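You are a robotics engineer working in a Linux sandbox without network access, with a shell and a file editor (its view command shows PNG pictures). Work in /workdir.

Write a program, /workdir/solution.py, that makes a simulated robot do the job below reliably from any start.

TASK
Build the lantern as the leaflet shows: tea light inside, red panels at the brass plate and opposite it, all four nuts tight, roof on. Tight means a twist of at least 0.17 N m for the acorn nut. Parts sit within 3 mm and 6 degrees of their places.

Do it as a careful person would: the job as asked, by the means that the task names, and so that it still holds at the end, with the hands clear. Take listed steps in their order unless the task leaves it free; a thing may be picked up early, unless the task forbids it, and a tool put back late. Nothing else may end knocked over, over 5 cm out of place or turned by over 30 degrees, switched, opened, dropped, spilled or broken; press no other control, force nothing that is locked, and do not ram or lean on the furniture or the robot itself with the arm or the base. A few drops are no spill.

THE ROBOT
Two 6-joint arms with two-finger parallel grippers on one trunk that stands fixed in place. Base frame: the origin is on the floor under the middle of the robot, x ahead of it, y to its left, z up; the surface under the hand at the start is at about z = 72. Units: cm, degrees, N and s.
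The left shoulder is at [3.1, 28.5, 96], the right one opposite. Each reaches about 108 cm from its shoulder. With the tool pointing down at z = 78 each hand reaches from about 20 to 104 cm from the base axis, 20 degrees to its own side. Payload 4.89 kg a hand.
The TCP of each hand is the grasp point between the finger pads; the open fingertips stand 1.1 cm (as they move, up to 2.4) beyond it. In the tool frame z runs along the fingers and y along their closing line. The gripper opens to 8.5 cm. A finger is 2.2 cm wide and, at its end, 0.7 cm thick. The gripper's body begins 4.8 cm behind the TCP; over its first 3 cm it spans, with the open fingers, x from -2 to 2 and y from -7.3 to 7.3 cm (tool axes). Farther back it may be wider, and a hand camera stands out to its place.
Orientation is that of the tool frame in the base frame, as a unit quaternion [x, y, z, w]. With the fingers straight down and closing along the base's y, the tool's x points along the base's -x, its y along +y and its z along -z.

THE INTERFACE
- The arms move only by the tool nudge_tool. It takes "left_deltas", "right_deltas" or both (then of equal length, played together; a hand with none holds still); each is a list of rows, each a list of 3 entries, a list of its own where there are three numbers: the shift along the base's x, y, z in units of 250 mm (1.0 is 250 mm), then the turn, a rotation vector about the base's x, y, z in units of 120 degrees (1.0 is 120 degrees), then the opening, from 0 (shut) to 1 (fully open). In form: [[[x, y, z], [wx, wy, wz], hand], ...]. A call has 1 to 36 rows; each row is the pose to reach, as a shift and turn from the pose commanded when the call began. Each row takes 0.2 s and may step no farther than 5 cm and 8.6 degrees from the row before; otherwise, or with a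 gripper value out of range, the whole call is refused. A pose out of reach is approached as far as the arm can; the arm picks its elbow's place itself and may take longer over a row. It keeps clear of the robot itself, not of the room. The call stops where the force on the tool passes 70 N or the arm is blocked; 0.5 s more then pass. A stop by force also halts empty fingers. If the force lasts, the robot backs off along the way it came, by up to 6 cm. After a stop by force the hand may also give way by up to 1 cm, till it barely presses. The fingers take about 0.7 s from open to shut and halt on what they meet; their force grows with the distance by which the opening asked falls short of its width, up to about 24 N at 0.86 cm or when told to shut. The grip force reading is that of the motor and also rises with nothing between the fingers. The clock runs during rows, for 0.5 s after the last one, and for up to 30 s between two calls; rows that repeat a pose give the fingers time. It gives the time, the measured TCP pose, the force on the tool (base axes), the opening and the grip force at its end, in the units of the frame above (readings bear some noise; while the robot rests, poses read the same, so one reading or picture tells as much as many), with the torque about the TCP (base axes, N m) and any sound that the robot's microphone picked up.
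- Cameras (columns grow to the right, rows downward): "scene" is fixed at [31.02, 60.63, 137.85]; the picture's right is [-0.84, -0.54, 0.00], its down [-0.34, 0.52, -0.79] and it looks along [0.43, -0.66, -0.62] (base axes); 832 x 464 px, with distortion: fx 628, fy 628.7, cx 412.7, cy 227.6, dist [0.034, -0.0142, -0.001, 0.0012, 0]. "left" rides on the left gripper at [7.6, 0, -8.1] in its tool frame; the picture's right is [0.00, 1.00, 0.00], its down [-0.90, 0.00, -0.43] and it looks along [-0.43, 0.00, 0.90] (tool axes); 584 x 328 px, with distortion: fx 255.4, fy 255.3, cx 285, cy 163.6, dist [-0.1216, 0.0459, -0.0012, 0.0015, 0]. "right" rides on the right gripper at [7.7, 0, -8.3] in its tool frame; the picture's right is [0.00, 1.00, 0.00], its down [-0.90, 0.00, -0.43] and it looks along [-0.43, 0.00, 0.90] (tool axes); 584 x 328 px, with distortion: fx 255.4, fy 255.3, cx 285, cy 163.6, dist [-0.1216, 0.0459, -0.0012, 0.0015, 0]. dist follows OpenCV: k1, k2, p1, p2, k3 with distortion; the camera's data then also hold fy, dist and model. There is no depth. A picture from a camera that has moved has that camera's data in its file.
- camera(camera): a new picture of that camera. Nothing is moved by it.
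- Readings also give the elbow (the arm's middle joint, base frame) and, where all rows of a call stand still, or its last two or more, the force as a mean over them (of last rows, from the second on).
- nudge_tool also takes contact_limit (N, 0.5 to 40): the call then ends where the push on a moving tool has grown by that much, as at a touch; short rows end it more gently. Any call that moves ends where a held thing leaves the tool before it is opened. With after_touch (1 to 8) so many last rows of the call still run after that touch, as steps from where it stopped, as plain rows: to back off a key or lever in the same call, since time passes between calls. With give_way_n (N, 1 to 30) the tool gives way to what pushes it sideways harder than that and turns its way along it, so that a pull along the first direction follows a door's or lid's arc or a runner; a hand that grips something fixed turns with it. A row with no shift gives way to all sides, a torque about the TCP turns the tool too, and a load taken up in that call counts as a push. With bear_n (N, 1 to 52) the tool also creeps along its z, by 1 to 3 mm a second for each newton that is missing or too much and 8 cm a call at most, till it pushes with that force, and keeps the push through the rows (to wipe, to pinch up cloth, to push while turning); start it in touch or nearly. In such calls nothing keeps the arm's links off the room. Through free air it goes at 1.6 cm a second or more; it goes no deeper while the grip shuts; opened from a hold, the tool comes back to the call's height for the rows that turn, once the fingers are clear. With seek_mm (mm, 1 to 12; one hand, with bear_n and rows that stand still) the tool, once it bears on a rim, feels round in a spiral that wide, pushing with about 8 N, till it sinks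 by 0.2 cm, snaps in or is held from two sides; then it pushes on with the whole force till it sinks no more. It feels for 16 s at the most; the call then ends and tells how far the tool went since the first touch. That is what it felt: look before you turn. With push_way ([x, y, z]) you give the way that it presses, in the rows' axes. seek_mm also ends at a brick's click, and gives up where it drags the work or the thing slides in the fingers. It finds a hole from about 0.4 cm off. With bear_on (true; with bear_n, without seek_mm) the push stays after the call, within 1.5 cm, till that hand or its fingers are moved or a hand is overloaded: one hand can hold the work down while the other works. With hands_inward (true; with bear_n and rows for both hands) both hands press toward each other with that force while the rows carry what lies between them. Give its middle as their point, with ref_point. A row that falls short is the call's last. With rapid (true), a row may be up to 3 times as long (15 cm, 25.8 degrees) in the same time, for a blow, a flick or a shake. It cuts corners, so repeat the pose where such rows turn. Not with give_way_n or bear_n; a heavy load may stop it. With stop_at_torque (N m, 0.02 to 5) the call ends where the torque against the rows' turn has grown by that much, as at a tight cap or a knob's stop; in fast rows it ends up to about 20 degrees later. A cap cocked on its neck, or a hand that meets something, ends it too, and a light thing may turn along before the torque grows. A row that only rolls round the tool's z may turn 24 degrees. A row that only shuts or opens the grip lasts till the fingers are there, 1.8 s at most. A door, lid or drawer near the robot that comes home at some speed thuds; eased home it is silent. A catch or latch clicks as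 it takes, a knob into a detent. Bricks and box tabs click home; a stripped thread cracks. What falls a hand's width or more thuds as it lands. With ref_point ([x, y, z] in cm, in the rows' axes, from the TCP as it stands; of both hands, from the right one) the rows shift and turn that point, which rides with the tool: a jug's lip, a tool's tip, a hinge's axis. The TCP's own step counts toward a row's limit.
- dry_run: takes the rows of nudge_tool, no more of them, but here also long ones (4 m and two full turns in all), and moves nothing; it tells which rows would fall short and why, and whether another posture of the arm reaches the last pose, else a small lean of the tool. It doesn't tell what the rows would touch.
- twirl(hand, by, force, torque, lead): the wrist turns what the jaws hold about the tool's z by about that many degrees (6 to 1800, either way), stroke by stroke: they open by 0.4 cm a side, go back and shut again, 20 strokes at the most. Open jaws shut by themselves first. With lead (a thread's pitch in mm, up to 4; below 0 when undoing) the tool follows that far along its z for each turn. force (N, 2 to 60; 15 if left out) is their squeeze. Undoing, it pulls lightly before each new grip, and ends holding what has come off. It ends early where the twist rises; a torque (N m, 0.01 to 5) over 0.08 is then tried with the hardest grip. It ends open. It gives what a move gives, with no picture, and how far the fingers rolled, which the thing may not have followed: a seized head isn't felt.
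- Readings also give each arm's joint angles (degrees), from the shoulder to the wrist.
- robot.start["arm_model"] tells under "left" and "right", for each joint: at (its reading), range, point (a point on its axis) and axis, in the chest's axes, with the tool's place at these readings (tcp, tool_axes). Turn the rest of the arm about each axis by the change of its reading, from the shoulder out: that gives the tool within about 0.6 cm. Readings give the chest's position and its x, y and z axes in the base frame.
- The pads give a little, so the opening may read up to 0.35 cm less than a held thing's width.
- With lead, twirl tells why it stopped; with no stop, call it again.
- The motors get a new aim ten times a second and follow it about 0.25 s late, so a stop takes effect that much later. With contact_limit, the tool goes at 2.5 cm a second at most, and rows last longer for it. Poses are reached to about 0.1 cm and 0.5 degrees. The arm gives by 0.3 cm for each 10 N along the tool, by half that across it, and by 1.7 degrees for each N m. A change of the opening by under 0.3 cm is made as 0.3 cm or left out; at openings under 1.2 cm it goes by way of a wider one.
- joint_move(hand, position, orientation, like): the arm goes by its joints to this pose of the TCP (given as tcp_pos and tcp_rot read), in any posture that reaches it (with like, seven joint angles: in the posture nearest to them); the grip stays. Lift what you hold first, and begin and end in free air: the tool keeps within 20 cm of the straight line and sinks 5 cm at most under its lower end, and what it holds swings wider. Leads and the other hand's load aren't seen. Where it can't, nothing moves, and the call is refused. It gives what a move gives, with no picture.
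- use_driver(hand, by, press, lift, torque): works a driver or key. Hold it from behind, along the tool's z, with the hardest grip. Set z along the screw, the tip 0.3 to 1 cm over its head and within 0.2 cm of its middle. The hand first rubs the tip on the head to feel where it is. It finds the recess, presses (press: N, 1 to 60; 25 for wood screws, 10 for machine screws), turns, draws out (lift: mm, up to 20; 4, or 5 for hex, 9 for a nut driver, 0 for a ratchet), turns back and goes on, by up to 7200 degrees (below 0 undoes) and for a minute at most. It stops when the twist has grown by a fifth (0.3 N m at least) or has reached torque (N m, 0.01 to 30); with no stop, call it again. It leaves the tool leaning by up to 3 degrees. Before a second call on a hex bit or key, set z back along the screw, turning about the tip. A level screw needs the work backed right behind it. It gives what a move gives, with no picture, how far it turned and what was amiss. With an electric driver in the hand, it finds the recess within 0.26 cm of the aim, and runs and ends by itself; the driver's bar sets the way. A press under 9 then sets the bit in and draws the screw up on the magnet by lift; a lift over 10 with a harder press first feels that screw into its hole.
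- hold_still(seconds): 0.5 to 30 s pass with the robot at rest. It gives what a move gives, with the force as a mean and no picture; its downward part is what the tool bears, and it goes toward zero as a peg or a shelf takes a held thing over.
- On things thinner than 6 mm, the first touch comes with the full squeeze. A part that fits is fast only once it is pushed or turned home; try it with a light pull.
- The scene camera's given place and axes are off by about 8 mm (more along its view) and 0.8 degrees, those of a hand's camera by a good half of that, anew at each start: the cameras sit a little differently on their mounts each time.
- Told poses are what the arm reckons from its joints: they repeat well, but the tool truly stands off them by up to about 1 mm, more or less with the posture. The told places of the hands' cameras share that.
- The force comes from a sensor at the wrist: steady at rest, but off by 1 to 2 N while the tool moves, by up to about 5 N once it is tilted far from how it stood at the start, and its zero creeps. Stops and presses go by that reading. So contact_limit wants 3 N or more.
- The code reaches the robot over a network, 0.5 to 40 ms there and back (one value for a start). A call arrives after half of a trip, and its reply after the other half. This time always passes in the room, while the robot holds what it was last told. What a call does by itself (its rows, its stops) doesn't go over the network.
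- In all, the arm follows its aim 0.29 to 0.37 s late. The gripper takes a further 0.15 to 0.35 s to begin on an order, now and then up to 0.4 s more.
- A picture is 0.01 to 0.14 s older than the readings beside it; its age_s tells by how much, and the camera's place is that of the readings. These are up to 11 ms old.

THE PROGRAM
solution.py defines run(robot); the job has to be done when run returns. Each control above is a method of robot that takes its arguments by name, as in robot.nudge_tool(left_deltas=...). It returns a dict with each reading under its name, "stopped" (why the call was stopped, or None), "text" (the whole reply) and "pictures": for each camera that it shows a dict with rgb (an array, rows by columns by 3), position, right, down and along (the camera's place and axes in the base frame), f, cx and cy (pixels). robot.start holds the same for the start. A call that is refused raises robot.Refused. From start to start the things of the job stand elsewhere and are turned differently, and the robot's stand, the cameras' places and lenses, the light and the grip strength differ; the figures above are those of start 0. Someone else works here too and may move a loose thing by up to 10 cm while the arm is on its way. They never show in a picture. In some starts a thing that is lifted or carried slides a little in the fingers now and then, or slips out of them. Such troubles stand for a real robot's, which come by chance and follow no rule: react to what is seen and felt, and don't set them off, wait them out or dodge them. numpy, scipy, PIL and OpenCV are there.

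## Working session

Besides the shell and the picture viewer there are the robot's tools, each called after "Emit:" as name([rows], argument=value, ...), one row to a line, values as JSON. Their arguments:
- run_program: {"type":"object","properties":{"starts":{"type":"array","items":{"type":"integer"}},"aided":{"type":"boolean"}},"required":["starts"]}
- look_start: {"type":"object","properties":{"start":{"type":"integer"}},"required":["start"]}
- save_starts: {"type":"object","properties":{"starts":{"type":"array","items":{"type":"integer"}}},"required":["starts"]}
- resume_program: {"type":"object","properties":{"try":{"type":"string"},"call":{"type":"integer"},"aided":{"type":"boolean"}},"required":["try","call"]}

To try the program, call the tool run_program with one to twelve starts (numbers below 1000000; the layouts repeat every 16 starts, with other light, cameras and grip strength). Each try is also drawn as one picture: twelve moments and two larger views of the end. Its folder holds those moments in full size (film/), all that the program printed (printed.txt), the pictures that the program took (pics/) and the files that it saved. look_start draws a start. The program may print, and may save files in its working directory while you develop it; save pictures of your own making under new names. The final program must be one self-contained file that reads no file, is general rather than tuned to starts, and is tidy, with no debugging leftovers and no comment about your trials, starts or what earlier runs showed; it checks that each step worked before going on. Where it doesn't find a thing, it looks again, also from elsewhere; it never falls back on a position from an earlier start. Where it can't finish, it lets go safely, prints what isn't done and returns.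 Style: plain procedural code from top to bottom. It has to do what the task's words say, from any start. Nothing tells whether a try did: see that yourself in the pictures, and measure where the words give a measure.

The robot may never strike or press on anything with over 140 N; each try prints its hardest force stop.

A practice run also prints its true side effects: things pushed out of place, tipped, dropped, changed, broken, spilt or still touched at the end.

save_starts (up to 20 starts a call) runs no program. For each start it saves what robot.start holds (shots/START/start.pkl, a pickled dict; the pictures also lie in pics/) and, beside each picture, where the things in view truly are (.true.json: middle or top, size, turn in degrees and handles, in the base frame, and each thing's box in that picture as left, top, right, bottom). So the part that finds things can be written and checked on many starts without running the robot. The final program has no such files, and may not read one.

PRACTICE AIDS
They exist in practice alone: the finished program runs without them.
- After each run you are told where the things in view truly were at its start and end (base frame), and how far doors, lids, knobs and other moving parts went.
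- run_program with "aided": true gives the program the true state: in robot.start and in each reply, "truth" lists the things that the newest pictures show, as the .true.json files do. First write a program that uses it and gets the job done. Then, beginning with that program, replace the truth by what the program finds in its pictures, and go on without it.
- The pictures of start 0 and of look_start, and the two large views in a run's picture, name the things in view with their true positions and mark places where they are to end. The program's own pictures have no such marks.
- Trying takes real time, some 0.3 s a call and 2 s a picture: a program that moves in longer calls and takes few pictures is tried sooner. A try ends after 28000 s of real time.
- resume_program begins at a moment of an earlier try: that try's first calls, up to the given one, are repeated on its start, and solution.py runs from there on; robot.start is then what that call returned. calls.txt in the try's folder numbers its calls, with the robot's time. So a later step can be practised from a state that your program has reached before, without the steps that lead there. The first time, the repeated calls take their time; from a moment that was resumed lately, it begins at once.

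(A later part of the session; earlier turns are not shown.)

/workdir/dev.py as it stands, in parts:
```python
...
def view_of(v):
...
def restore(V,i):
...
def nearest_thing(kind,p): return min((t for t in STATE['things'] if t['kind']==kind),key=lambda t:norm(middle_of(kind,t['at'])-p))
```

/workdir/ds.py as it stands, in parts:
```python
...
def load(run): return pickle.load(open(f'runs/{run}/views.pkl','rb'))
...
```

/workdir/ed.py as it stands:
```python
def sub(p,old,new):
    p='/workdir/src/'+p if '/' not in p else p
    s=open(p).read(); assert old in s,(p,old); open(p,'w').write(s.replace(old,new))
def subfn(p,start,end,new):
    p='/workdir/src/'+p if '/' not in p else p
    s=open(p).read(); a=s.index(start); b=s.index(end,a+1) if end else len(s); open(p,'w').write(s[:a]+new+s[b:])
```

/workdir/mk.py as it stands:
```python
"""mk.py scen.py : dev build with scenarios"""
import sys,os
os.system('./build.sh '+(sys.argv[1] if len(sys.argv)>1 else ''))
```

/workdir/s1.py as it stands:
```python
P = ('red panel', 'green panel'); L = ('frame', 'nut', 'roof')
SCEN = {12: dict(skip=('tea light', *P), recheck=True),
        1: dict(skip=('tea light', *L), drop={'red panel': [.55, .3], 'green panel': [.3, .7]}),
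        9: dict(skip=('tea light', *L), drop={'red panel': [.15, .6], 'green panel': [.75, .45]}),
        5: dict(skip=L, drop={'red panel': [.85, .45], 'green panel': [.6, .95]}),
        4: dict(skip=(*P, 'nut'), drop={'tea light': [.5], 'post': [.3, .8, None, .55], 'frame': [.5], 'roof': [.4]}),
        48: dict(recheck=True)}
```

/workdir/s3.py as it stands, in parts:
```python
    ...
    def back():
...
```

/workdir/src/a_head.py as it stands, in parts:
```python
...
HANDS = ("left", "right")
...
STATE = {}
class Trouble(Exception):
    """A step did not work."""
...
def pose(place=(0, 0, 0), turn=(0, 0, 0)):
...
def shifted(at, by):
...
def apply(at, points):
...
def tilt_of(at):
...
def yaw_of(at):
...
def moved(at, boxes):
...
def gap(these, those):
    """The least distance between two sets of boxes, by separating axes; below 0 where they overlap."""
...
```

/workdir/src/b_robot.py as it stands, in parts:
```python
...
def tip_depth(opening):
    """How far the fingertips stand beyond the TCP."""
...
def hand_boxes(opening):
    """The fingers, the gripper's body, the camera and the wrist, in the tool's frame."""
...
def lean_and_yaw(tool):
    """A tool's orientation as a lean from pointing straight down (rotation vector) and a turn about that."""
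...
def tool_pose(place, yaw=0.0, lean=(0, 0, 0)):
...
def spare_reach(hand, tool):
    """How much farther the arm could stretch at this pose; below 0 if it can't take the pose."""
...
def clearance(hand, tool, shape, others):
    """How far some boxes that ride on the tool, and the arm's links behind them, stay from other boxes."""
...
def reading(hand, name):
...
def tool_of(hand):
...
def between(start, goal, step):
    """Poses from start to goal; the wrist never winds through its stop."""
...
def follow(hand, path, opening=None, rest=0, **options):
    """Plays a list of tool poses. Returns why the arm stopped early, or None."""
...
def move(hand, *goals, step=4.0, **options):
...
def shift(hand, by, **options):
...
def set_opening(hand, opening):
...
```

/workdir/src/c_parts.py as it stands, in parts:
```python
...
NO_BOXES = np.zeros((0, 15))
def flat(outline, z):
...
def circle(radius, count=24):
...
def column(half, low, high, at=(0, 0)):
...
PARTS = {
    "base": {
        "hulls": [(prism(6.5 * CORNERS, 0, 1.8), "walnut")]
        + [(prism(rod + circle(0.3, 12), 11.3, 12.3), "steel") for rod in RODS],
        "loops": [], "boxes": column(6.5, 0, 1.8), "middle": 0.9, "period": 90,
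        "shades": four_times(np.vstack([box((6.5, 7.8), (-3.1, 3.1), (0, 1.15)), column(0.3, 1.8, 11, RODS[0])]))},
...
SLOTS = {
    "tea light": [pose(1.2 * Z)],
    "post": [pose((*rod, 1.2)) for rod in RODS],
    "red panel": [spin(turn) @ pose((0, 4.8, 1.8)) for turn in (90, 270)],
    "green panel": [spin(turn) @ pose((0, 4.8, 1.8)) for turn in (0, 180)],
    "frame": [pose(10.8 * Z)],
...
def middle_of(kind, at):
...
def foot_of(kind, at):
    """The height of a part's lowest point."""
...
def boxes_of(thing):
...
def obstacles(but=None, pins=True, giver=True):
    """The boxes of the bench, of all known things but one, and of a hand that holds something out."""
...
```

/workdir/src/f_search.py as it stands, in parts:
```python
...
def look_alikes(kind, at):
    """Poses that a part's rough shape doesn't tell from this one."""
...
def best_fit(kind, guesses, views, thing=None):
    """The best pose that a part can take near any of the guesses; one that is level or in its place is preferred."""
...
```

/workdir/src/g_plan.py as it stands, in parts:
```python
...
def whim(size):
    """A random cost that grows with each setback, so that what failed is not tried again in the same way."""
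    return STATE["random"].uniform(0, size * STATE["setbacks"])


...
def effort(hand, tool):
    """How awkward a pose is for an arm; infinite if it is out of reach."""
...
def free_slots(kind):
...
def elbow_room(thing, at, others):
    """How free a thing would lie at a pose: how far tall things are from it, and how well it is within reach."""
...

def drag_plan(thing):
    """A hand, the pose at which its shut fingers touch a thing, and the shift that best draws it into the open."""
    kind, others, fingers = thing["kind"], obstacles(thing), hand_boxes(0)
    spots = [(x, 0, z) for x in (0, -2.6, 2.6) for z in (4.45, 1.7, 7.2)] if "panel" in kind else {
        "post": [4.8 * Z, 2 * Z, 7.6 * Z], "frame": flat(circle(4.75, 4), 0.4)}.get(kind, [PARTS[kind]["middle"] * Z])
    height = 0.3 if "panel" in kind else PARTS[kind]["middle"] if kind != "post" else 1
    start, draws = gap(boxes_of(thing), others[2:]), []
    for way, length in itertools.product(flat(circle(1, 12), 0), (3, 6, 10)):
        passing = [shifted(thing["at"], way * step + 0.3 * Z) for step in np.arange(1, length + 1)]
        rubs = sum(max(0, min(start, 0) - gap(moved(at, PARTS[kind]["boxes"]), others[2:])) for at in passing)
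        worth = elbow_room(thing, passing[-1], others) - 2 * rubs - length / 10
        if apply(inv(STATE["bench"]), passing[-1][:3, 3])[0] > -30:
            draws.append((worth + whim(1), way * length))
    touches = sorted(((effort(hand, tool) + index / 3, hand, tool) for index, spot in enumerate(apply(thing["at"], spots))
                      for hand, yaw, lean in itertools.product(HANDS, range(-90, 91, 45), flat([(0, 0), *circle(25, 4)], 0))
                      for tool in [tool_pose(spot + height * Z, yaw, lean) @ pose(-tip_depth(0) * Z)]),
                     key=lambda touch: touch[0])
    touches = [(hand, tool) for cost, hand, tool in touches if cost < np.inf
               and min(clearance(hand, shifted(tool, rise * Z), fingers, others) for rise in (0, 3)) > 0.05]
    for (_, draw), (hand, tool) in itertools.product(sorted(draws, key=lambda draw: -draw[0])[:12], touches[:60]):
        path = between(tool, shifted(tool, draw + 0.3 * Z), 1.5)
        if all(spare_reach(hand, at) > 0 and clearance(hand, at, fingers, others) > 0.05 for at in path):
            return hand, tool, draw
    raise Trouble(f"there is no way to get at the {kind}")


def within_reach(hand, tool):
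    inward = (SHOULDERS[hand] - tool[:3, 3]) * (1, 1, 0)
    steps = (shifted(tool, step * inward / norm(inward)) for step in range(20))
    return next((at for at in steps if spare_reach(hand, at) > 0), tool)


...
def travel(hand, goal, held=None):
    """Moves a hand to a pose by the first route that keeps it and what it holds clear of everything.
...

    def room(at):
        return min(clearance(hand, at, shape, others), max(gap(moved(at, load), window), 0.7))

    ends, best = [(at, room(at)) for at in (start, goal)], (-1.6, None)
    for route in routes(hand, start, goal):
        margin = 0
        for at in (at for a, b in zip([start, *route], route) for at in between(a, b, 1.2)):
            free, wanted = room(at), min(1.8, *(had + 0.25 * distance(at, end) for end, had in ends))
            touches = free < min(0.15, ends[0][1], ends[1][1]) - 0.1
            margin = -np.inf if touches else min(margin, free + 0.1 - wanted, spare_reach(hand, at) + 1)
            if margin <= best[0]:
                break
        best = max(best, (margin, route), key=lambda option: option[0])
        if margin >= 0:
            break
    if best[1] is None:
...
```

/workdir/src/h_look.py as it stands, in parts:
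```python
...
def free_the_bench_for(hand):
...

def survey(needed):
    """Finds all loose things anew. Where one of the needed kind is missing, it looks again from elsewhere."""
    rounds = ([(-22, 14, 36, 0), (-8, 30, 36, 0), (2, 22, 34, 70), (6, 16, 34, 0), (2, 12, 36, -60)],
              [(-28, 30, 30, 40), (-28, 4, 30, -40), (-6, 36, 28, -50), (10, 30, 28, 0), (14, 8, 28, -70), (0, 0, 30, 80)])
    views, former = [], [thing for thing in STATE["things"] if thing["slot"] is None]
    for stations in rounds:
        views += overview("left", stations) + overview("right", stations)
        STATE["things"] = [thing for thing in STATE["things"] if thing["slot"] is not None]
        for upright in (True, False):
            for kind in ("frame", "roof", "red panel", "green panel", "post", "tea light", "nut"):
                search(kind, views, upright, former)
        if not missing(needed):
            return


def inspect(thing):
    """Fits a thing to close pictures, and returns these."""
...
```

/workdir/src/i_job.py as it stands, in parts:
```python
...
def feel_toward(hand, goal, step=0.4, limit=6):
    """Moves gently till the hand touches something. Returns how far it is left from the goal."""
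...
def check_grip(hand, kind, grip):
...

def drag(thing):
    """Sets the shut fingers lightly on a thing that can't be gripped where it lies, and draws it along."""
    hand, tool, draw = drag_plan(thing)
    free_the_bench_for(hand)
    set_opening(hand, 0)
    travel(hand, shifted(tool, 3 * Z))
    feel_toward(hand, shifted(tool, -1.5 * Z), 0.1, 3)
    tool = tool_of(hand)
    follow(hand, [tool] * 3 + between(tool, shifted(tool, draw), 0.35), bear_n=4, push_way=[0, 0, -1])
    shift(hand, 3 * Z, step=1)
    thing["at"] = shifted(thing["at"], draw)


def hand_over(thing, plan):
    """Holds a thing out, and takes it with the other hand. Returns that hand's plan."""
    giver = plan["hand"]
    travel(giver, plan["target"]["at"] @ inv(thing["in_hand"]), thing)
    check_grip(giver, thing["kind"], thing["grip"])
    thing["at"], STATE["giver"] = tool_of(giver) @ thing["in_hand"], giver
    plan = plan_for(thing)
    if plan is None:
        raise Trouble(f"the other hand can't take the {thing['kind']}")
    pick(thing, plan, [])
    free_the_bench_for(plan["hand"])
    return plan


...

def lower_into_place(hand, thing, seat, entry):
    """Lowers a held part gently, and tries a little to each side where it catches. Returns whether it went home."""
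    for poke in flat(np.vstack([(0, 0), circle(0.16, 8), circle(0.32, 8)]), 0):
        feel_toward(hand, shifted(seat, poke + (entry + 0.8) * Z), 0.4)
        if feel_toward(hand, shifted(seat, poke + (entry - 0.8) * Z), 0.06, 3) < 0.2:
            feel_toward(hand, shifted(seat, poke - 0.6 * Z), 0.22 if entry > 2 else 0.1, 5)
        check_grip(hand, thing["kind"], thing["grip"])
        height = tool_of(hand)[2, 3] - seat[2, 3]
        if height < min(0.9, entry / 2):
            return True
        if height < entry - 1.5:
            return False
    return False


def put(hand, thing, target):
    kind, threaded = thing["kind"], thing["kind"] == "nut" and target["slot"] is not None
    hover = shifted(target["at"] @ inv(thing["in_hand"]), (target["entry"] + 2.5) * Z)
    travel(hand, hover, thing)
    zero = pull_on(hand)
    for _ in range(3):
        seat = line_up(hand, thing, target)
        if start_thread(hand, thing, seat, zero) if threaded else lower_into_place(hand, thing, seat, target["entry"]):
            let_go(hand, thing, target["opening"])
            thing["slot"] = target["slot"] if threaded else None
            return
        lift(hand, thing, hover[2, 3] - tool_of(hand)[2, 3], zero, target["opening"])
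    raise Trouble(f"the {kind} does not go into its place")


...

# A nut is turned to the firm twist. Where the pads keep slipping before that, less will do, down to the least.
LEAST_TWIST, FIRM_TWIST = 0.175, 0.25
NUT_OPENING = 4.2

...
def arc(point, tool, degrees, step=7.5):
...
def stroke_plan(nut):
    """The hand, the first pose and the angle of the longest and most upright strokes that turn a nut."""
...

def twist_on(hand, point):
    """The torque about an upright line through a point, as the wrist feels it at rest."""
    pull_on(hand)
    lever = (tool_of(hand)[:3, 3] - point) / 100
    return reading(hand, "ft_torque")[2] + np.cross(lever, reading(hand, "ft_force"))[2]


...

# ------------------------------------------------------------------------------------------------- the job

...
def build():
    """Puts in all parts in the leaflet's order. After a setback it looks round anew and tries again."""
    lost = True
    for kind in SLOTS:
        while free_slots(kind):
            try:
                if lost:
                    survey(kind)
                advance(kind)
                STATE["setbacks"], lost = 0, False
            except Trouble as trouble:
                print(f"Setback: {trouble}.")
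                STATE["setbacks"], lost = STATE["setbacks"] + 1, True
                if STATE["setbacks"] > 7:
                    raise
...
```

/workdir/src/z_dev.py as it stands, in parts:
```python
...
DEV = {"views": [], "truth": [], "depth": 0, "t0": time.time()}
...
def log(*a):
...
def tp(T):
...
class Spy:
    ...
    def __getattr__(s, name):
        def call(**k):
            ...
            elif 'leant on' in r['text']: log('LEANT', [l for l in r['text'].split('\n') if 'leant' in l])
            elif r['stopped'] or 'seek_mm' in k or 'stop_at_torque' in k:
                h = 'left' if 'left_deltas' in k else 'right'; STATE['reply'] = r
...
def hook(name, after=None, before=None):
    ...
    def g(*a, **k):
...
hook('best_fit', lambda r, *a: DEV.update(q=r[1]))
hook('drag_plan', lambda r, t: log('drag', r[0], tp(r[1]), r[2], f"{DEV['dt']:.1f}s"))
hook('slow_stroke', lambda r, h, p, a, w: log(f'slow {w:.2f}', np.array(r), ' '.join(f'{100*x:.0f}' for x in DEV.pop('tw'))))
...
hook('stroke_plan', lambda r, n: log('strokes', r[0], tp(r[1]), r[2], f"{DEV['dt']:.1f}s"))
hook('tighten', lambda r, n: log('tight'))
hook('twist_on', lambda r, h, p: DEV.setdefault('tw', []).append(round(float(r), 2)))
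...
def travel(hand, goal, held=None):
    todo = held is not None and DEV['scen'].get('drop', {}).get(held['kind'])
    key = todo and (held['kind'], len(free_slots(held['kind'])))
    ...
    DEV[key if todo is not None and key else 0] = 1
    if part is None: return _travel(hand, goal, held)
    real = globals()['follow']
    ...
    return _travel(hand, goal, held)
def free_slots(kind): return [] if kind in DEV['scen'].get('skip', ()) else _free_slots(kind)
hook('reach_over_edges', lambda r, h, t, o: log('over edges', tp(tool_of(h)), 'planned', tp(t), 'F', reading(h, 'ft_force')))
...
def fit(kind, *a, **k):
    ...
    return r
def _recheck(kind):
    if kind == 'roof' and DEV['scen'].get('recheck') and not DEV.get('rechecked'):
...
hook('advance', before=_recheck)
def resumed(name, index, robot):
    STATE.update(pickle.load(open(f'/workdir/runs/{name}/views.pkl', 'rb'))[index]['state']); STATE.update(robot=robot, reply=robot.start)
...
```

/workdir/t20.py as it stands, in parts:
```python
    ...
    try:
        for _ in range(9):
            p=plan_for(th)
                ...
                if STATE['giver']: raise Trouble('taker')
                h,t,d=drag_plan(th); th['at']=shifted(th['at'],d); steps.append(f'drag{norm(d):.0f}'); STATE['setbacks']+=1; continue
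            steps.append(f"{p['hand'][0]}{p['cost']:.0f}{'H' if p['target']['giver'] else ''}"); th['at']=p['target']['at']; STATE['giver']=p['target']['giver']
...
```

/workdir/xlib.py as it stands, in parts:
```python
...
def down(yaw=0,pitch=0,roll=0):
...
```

View /workdir/v/a.png

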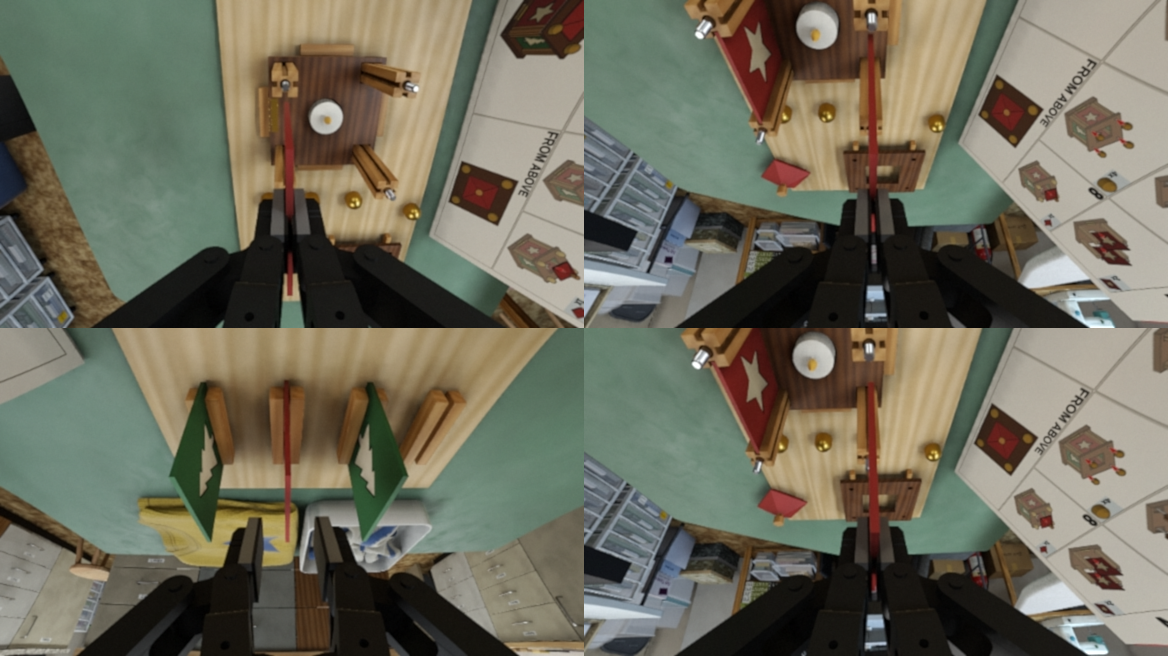

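```bash
cd /workdir && grep -c drag mc1.txt; grep drag mc1.txt | cut -c1-130 | head -30; cp -r src src_022; cat > /tmp/e.py <<'EOF'
import sys; sys.path.insert(0,'/workdir')
from ed import *
subfn('i_job.py','# A nut is turned to the firm twist.','NUT_OPENING','''# The twist that a nut has to withstand, and the least that will do where the pads keep slipping before that.
FIRM_TWIST, LEAST_TWIST = 0.23, 0.19
''')
subfn('i_job.py','def twist_on(','# ------------------------------------------------------------------------------------------------- the job','''def stroke(hand, point, first, span, step, **options):
    """Grips a nut, turns it, lets go and turns back. Returns whether the twist ended the turn."""
    stopped = follow(hand, [tool_of(hand)] + arc(point, first, -span, step), 0, **options)
    if stopped and "torque grew" not in stopped or not 2.0 < reading(hand, "opening") < 2.9:
        raise Trouble(stopped or "the nut is not between the fingers")
    set_opening(hand, NUT_OPENING)
    made = lean_and_yaw(first)[1] - lean_and_yaw(tool_of(hand))[1]
    follow(hand, arc(point, first, -made, 20)[-2::-1] + [first], rest=1, rapid=True)
    return bool(stopped)


def tighten(nut):
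    """Runs a nut down its rod till it withstands the twist twice running, and looks whether it is down.

    The wrist springs back a little at such a stop, so the last strokes go on slowly while the pads slip.
    """
    hand, first, span = stroke_plan(nut)
    seat, stops = STATE["base"] @ SLOTS["nut"][nut["slot"]], 0
    free_the_bench_for(hand)
    set_opening(hand, NUT_OPENING)
    travel(hand, shifted(first, 2 * Z) @ pose(-2 * Z))
    if feel_toward(hand, first, 0.3) > 0.3:
        raise Trouble("the fingers met something on their way to the nut")
    for turned in range(0, 4200, span):
        twist = FIRM_TWIST if turned < 3200 else LEAST_TWIST
        stops = stops + 1 if stroke(hand, seat[:3, 3], first, span, 7.5, stop_at_torque=twist) else 0
        if stops == 2:
            break
    for _ in range(0, 135, span):
        stroke(hand, seat[:3, 3], first, min(span, 135), 3)
    move(hand, tool_of(hand) @ pose(-5 * Z), step=1)
    nut["at"] = seat
    inspect(nut)
    if stops < 2 or nut["at"][2, 3] > seat[2, 3] + 0.3:
        raise Trouble("the nut does not come tight")


''')
subfn('i_job.py','def lower_into_place(','def put(','''def lower_into_place(hand, thing, seat, entry):
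    """Lowers a held part gently, and tries a little to each side where it catches. Returns whether it went home.

    A long part may have slid down in the fingers unseen, so it may be home while the hand is still too high.
    """
    height = entry
    for poke in flat(np.vstack([(0, 0), circle(0.16, 8), circle(0.32, 8)]), 0):
        feel_toward(hand, shifted(seat, poke + (max(height, entry) + 0.8) * Z), 0.3, 4)
        if feel_toward(hand, shifted(seat, poke + (entry - 0.8) * Z), 0.06, 3) < 0.2:
            feel_toward(hand, shifted(seat, poke - 0.6 * Z), 0.22 if entry > 2 else 0.1, 5)
        check_grip(hand, thing["kind"], thing["grip"])
        height = tool_of(hand)[2, 3] - seat[2, 3]
        if height < min(2.6, entry / 2):
            return True
        if height < entry - 1.5:
            return False
    return False


''')
subfn('i_job.py','def drag(','def hand_over(','''def nudge(thing):
    """Brings a thing that can't be gripped where it lies into the open, with the shut fingers and little force."""
    hand, tool, way, on_top = nudge_plan(thing)
    free_the_bench_for(hand)
    set_opening(hand, 0)
    travel(hand, shifted(tool, 3 * Z))
    touched = feel_toward(hand, shifted(tool, -0.8 * on_top * Z), 0.1, 3) > 0.1
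    if touched:
        shift(hand, (-0.08 if on_top else 0.12) * Z)
    start = tool_of(hand)
    feel_toward(hand, shifted(start, way), 0.3, 4.5 if on_top else 3.5)
    thing["at"] = shifted(thing["at"], tool_of(hand)[:3, 3] - start[:3, 3])
    shift(hand, 3 * Z - 0.3 * way / norm(way), step=1)


''')
sub('i_job.py','''                drag(thing)
                raise Trouble(f"the {kind} had to be drawn into the open")''','''                nudge(thing)
                raise Trouble(f"the {kind} had to be nudged into the open")''')
subfn('g_plan.py','def drag_plan(','def within_reach(','''def ways_out(thing, others):
    """Shifts along the bench that would bring a thing into the open, the most promising first."""
    start, ways = min(gap(boxes_of(thing), others[2:]), 0), []
    for way, length in itertools.product(flat(circle(1, 12), 0), (3, 6, 10)):
        passing = [shifted(thing["at"], way * step + 0.3 * Z) for step in np.arange(1, length + 1)]
        rubs = sum(max(0, start - gap(moved(at, PARTS[thing["kind"]]["boxes"]), others[2:])) for at in passing)
        if apply(inv(STATE["bench"]), passing[-1][:3, 3])[0] > -30:
            ways.append((elbow_room(thing, passing[-1], others) - 2 * rubs - length / 10 + whim(0.6), way * length))
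    return [way for _, way in sorted(ways, key=lambda option: -option[0])]


def nudge_plan(thing):
    """A hand, the pose of its shut fingers behind or on top of a thing, their shift, and whether they are on top."""
    kind, at, others, fingers = thing["kind"], thing["at"], obstacles(thing), hand_boxes(0)
    middle, foot = middle_of(kind, at), foot_of(kind, at)
    tops = middle + (middle[2] - foot) * Z if kind == "post" and tilt_of(at) > 75 else []
    if "panel" in kind and abs(at[2, 1]) > 0.9:
        tops = apply(at, [(x, 0, z) for x in (0, -2.6, 2.6) for z in (4.45, 1.7, 7.2)]) + 0.15 * Z
    turns = [tool_pose((0, 0, norm(lean) / 50), yaw, lean) @ pose(-tip_depth(0) * Z)
             for yaw in range(-90, 91, 45) for lean in flat([(0, 0), *circle(20, 4), *circle(38, 4)], 0)]
    for way in ways_out(thing, others)[:18]:
        spots = [(spot, True) for spot in np.reshape(tops, (-1, 3))]
        for height in {max(middle[2] - 1, foot + 0.12), max(middle[2] - 0.05, foot + 0.12)}:
            behind = ([*(middle - back * way / norm(way))[:2], height] for back in np.arange(1, 13, 0.4))
            spots.append((next(spot for spot in behind if gap(column(1.2, height, height + 9, spot), boxes_of(thing)) > 0.2), False))
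        options = [(effort(hand, shifted(turn, spot)) + on_top, hand, shifted(turn, spot), on_top)
                   for hand, turn, (spot, on_top) in itertools.product(HANDS, turns, spots)]
        for cost, hand, tool, on_top in sorted(options, key=lambda option: option[0]):
            path = [shifted(tool, 3 * Z), tool, *between(tool, shifted(tool, way), 1.5)]
            if cost < np.inf and (on_top or gap(moved(tool, fingers), boxes_of(thing)) > 0.1) and all(
                    spare_reach(hand, at) > 0 and clearance(hand, at, fingers, others) > 0.05 for at in path):
                return hand, tool, way, on_top
    raise Trouble(f"there is no way to get at the {kind}")


''')
sub('g_plan.py','wanted = room(at), min(1.8, *(had','wanted = room(at), min(1.8 if held is None else 2.4, *(had')
sub('h_look.py','''        STATE["things"] = [thing for thing in STATE["things"] if thing["slot"] is not None]
''','''        STATE["things"] = [thing for thing in STATE["things"] if thing["slot"] is not None]
        follow_base(views)
''')
sub('h_look.py','def survey(','''def follow_base(views):
    """Where the pictures show that the base has moved, the board and the parts in the lantern have moved with it."""
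    blockers = np.vstack([NO_BOXES, *map(boxes_of, STATE["things"])])
    stayed = fit("base", STATE["base"], views, blockers, (0.05, 0.05, 0.01, 0, 0, 0.3), (3, 2))[1]
    at, share = fit("base", STATE["base"], views, blockers, (2, 2, 0.01, 0, 0, 8), (16, 12, 8, 5, 3, 2, 2))
    if share > max(stayed + 0.1, 0.3):
        change = at @ inv(STATE["base"])
        STATE["base"], STATE["bench"] = at, change @ STATE["bench"]
        for thing in STATE["things"]:
            thing["at"] = change @ thing["at"]
        for view in views:
            view.pop("cells", None)


def survey(''')
s=open('/workdir/src/z_dev.py').read()
s=s.replace("hook('drag_plan', lambda r, t: log('drag', r[0], tp(r[1]), r[2],","hook('nudge_plan', lambda r, t: log('nudge', r[0], tp(r[1]), r[2], r[3],")
import re
s=re.sub(r"hook\('slow_stroke'.*\n","""def _ny(p):
    T = [t for t in STATE['reply'].get('truth', ()) if t['name'] == 'acorn nut' and norm(t['centre'] - p) < 3]
    return T and f"{T[0]['yaw']:.0f}"
hook('stroke', lambda r, h, p, f, s, st, **k: DEV.setdefault('tw', []).append(f"{_ny(p)}{'!' * r}{'s' * (st < 5)}"))
hook('follow_base', lambda r, v: norm(DEV['b0'] - STATE['base']) > 1e-6 and log('BASE MOVED', (STATE['base'] - DEV['b0'])[:3, 3], yaw_of(STATE['base'])), lambda v: DEV.update(b0=STATE['base']))
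""",s)
s=re.sub(r"hook\('twist_on'.*\n","",s)
s=s.replace("log('tight'))","log('tight', ' '.join(DEV.pop('tw', []))))")
s=s[:s.index('def _recheck')]+s[s.index('def resumed('):]
s=s.replace("elif r['stopped'] or 'seek_mm' in k or 'stop_at_torque' in k:","elif 'crack' in r['text']: log('CRACK', r['text'][:300])\n            elif r['stopped']:")
open('/workdir/src/z_dev.py','w').write(s)
EOF
python3 /tmp/e.py && python3 mk.py s1.py && cat > t22.py <<'EOF'
from dev import *
for run,i,kind,c in (('020_start1',67,'red panel',(69,24.2,74.2)),('022_start1',126,'green panel',(70.7,15,76.2)),('020_start13',139,'green panel',(86.7,31.8,73.6))):
    V=load(run); restore(V,i); W=[view_of(V[j]) for j in (i-1,i)]; th=nearest_thing(kind,np.array(c)); th['at'],q=best_fit(kind,look_alikes(kind,th['at']),W,th)
    for sb in (0,1,2,3):
        STATE['setbacks']=sb; t0=time.time(); r=nudge_plan(th); print(run,'   nudge',r[0],tp(r[1]),r[2],r[3],time.time()-t0)
V=load('022_start1')
for a,b in ((115,125),(127,137)):
    restore(V,b-1); W=[view_of(v) for v in V[a:b]]; STATE['things']=[t for t in STATE['things'] if t['slot'] is not None]; B=STATE['base']
    for off in (0,1,2,3) if a==115 else (0,):
        STATE['base']=shifted(B,off*Y); follow_base(W); print(off,(STATE['base']-B)[:3,3])
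EOF
python3 t22.py
```

```text
18
OK 9 post #1 L8 B(81, 6.8) at [-1.6 10.   1. ] t90 z-axis [0.9 0.3]: drag10 l16 4s
OK 24 green panel #8 L0 B(81, 11.8) at [12.6  8.   0.2] t90 z-axis [1.  0.2]: drag3 drag3 drag3 drag3 drag3 l31H r11 8s
OK 48 post #1 L8 B(76, 1.8) at [-0.6 18.9  1. ] t90 z-axis [ 1.  -0.3]: drag10 l16 20s
OK 78 green panel #8 L0 B(71, 11.8) at [ 2.5 11.   2. ] t90 z-axis [-1.   0.2]: drag10 l23H r9 10s
OK 88 nut #11 L7 B(71, 6.8) at [-6.6  2.7  3. ] t90 z-axis [ 0.5 -0.9]: drag10 l15 l4 56s
OK 94 red panel #6 L13 B(76, -8.2) at [11.9  2.8  2. ] t90 z-axis [ 0.9 -0.4]: drag3 r26H l13 4s
OK 110 tea light #0 L7 B(71, 6.8) at [-7.4 -5.2  4.2] t150 z-axis [ 0.5 -0. ]: drag10 l12 l8 l6 24s
OK 180 green panel #8 L0 B(76, 1.8) at [13.7  8.1  0.2] t90 z-axis [-1.  -0.2]: drag3 drag3 drag3 drag3 drag3 l31H r10 13s
OK 186 post #4 L13 B(76, 1.8) at [ 5.8 21.6  2.8] t90 z-axis [0.9 0.5]: drag10 l13 l19 6s
OK 258 green panel #8 L4 B(71, -8.2) at [ 1.5 10.5  2. ] t90 z-axis [1.  0.2]: drag6 l23H r7 6s
FAIL loop 263 post #4 L7 B(86, 6.8) at [10.6 -1.9  2.8] t90 z-axis [-0.9  0.5]: drag3 drag3 drag3 drag3 drag3 drag3 drag3 drag3 dr
OK 270 post #4 L4 B(81, 6.8) at [12.7  8.2  1. ] t90 z-axis [-0.9 -0.4]: drag3 l13 l19 4s
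OK 298 post #1 L0 B(71, 11.8) at [ 3.7 11.6  1. ] t90 z-axis [-1.  -0.1]: drag10 l12 r23 7s
OK 318 green panel #8 L13 B(81, 11.8) at [11.9 -2.   2. ] t90 z-axis [-0.7 -0.7]: drag3 l31H r10 5s
OK 340 post #3 L7 B(76, 6.8) at [10.   7.7  1. ] t90 z-axis [-0.4  0.9]: drag6 l14 l21 5s
OK 350 red panel #6 L13 B(71, 1.8) at [10.3  2.1  2. ] t90 z-axis [-1.   0.3]: drag3 l25H r10 5s
OK 357 post #4 L0 B(86, 6.8) at [13.5 13.3  1. ] t90 z-axis [-0.1  1. ]: drag3 drag3 drag3 drag3 drag6 l13 l20 9s
OK 390 post #1 L7 B(76, 1.8) at [-3.3 -0.5  2.8] t90 z-axis [ 0. -1.]: drag10 l14 6s
020_start1    nudge left [75.18 24.26 76.44] yaw 0 lean [ 0. -0.] [-10.   0.   0.] False 0.18564820289611816
020_start1    nudge left [75.18 24.26 76.44] yaw 0 lean [ 0. -0.] [-10.   0.   0.] False 0.18809938430786133
020_start1    nudge left [75.18 24.26 76.44] yaw 0 lean [ 0. -0.] [-6.  0.  0.] False 0.1829843521118164
020_start1    nudge left [75.18 24.26 76.44] yaw 0 lean [ 0. -0.] [-6.  0.  0.] False 0.182112455368042
022_start1    nudge left [76.87 15.82 78.81] yaw 0 lean [-20.  -0.] [-3.  0.  0.] False 1.7487661838531494
022_start1    nudge left [76.87 15.82 78.81] yaw 0 lean [-20.  -0.] [-3.  0.  0.] False 1.7517645359039307
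022_start1    nudge left [76.87 15.82 78.81] yaw 0 lean [-20.  -0.] [-3.  0.  0.] False 1.8081364631652832
022_start1    nudge left [76.87 15.82 78.81] yaw 0 lean [-20.  -0.] [-3.  0.  0.] False 1.797004222869873
020_start13    nudge left [87.47 34.39 76.31] yaw 0 lean [ 0. -0.] [-3.  0.  0.] True 0.1801624298095703
020_start13    nudge left [87.47 34.39 76.31] yaw 0 lean [ 0. -0.] [-2.6  1.5  0. ] True 0.17873716354370117
020_start13    nudge left [87.47 34.39 76.31] yaw 0 lean [ 0. -0.] [-3.  0.  0.] True 0.18283534049987793
020_start13    nudge left [87.47 34.39 76.31] yaw 0 lean [ 0. -0.] [-2.6  1.5  0. ] True 0.17622900009155273
0 [0. 0. 0.]
1 [-0.04  0.02 -0.  ]
2 [-0.03  0.03 -0.  ]
3 [0. 3. 0.]
0 [0. 0. 0.]
```

```bash
cd /workdir && cat > /tmp/e.py <<'EOF'
import sys,re; sys.path.insert(0,'/workdir')
from ed import *
sub('i_job.py','if STATE["setbacks"] > 7:','if STATE["setbacks"] > 11:')
sub('g_plan.py','uniform(0, size * STATE["setbacks"])','uniform(0, size * min(STATE["setbacks"], 6))')
s=open('/workdir/src/z_dev.py').read()
a=s.index("    todo = held is not None and DEV['scen']"); b=s.index("    if part is None: return _travel")
s=s[:a]+"""    todo = held is not None and DEV.pop('final', 0) and DEV['scen'].get('drop', {}).get(held['kind'])
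    part = todo.pop(0) if todo else None
"""+s[b:]
s=s.replace("def free_slots(kind): return []","hook('put', before=lambda h, t, g: DEV.update(final=g['slot'] is not None))\ndef free_slots(kind): return []")
open('/workdir/src/z_dev.py','w').write(s)
s=open('/workdir/t20.py').read().replace('h,t,d=drag_plan(th)','h,t,d,top=nudge_plan(th)').replace("f'drag{norm(d):.0f}'","""f"{'drag' if top else 'push'}{norm(d):.0f}" """).replace('range(9)','range(12)'); open('/workdir/t20.py','w').write(s)
EOF
python3 /tmp/e.py; cat > s1.py <<'EOF'
P = ('red panel', 'green panel'); L = ('frame', 'nut', 'roof'); N = None; T = 'tea light'
SCEN = {12: dict(skip=(T, *P, 'roof')), 9: dict(skip=(T, *P, 'roof')), 48: dict(skip=(T, *P, 'roof'), drop={'nut': [.7, N, .4]}),
        1: dict(skip=(T, *L), drop={'red panel': [.55, N, .3, N], 'green panel': [.3, N, .7]}),
        66: dict(skip=(T, *L), drop={'red panel': [.65, .8, N, .9, .1, N], 'green panel': [.5, .7, N, .8]}),
        69: dict(skip=(T, *L), drop={'red panel': [.25, .7, N, .6, N], 'green panel': [.85, .1, N, .65, .5]}),
        78: dict(skip=(T, *L), drop={'red panel': [.1, .5, N, .75, N], 'green panel': [.7, .35, N, .55, .9]}),
        76: dict(skip=(T, *L), drop={'red panel': [.6, N, .7, N], 'green panel': [.2, .6, N, .75]}),
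        67: dict(skip=(*P, *L), drop={'post': [.2, .9, N, .6, N, .45, .75, N, .85, .1]}),
        70: dict(skip=(*P, *L, 'post'), drop={T: [.3, .6, .9, .5, .75, .15, .4, .8]}),
        75: dict(skip=(T, *P, 'nut'), drop={'frame': [.15, .7, .9, .45], 'roof': [.3, .7, .9, .55]}),
        71: dict(skip=(T, *P, 'roof'), drop={'nut': [.3, N, .85, N, .6, N, .95]})}
EOF
python3 mk.py s1.py && (nohup python3 t20.py 1 400 > mc2.txt 2>&1 &)
```

```text
(no output)
```

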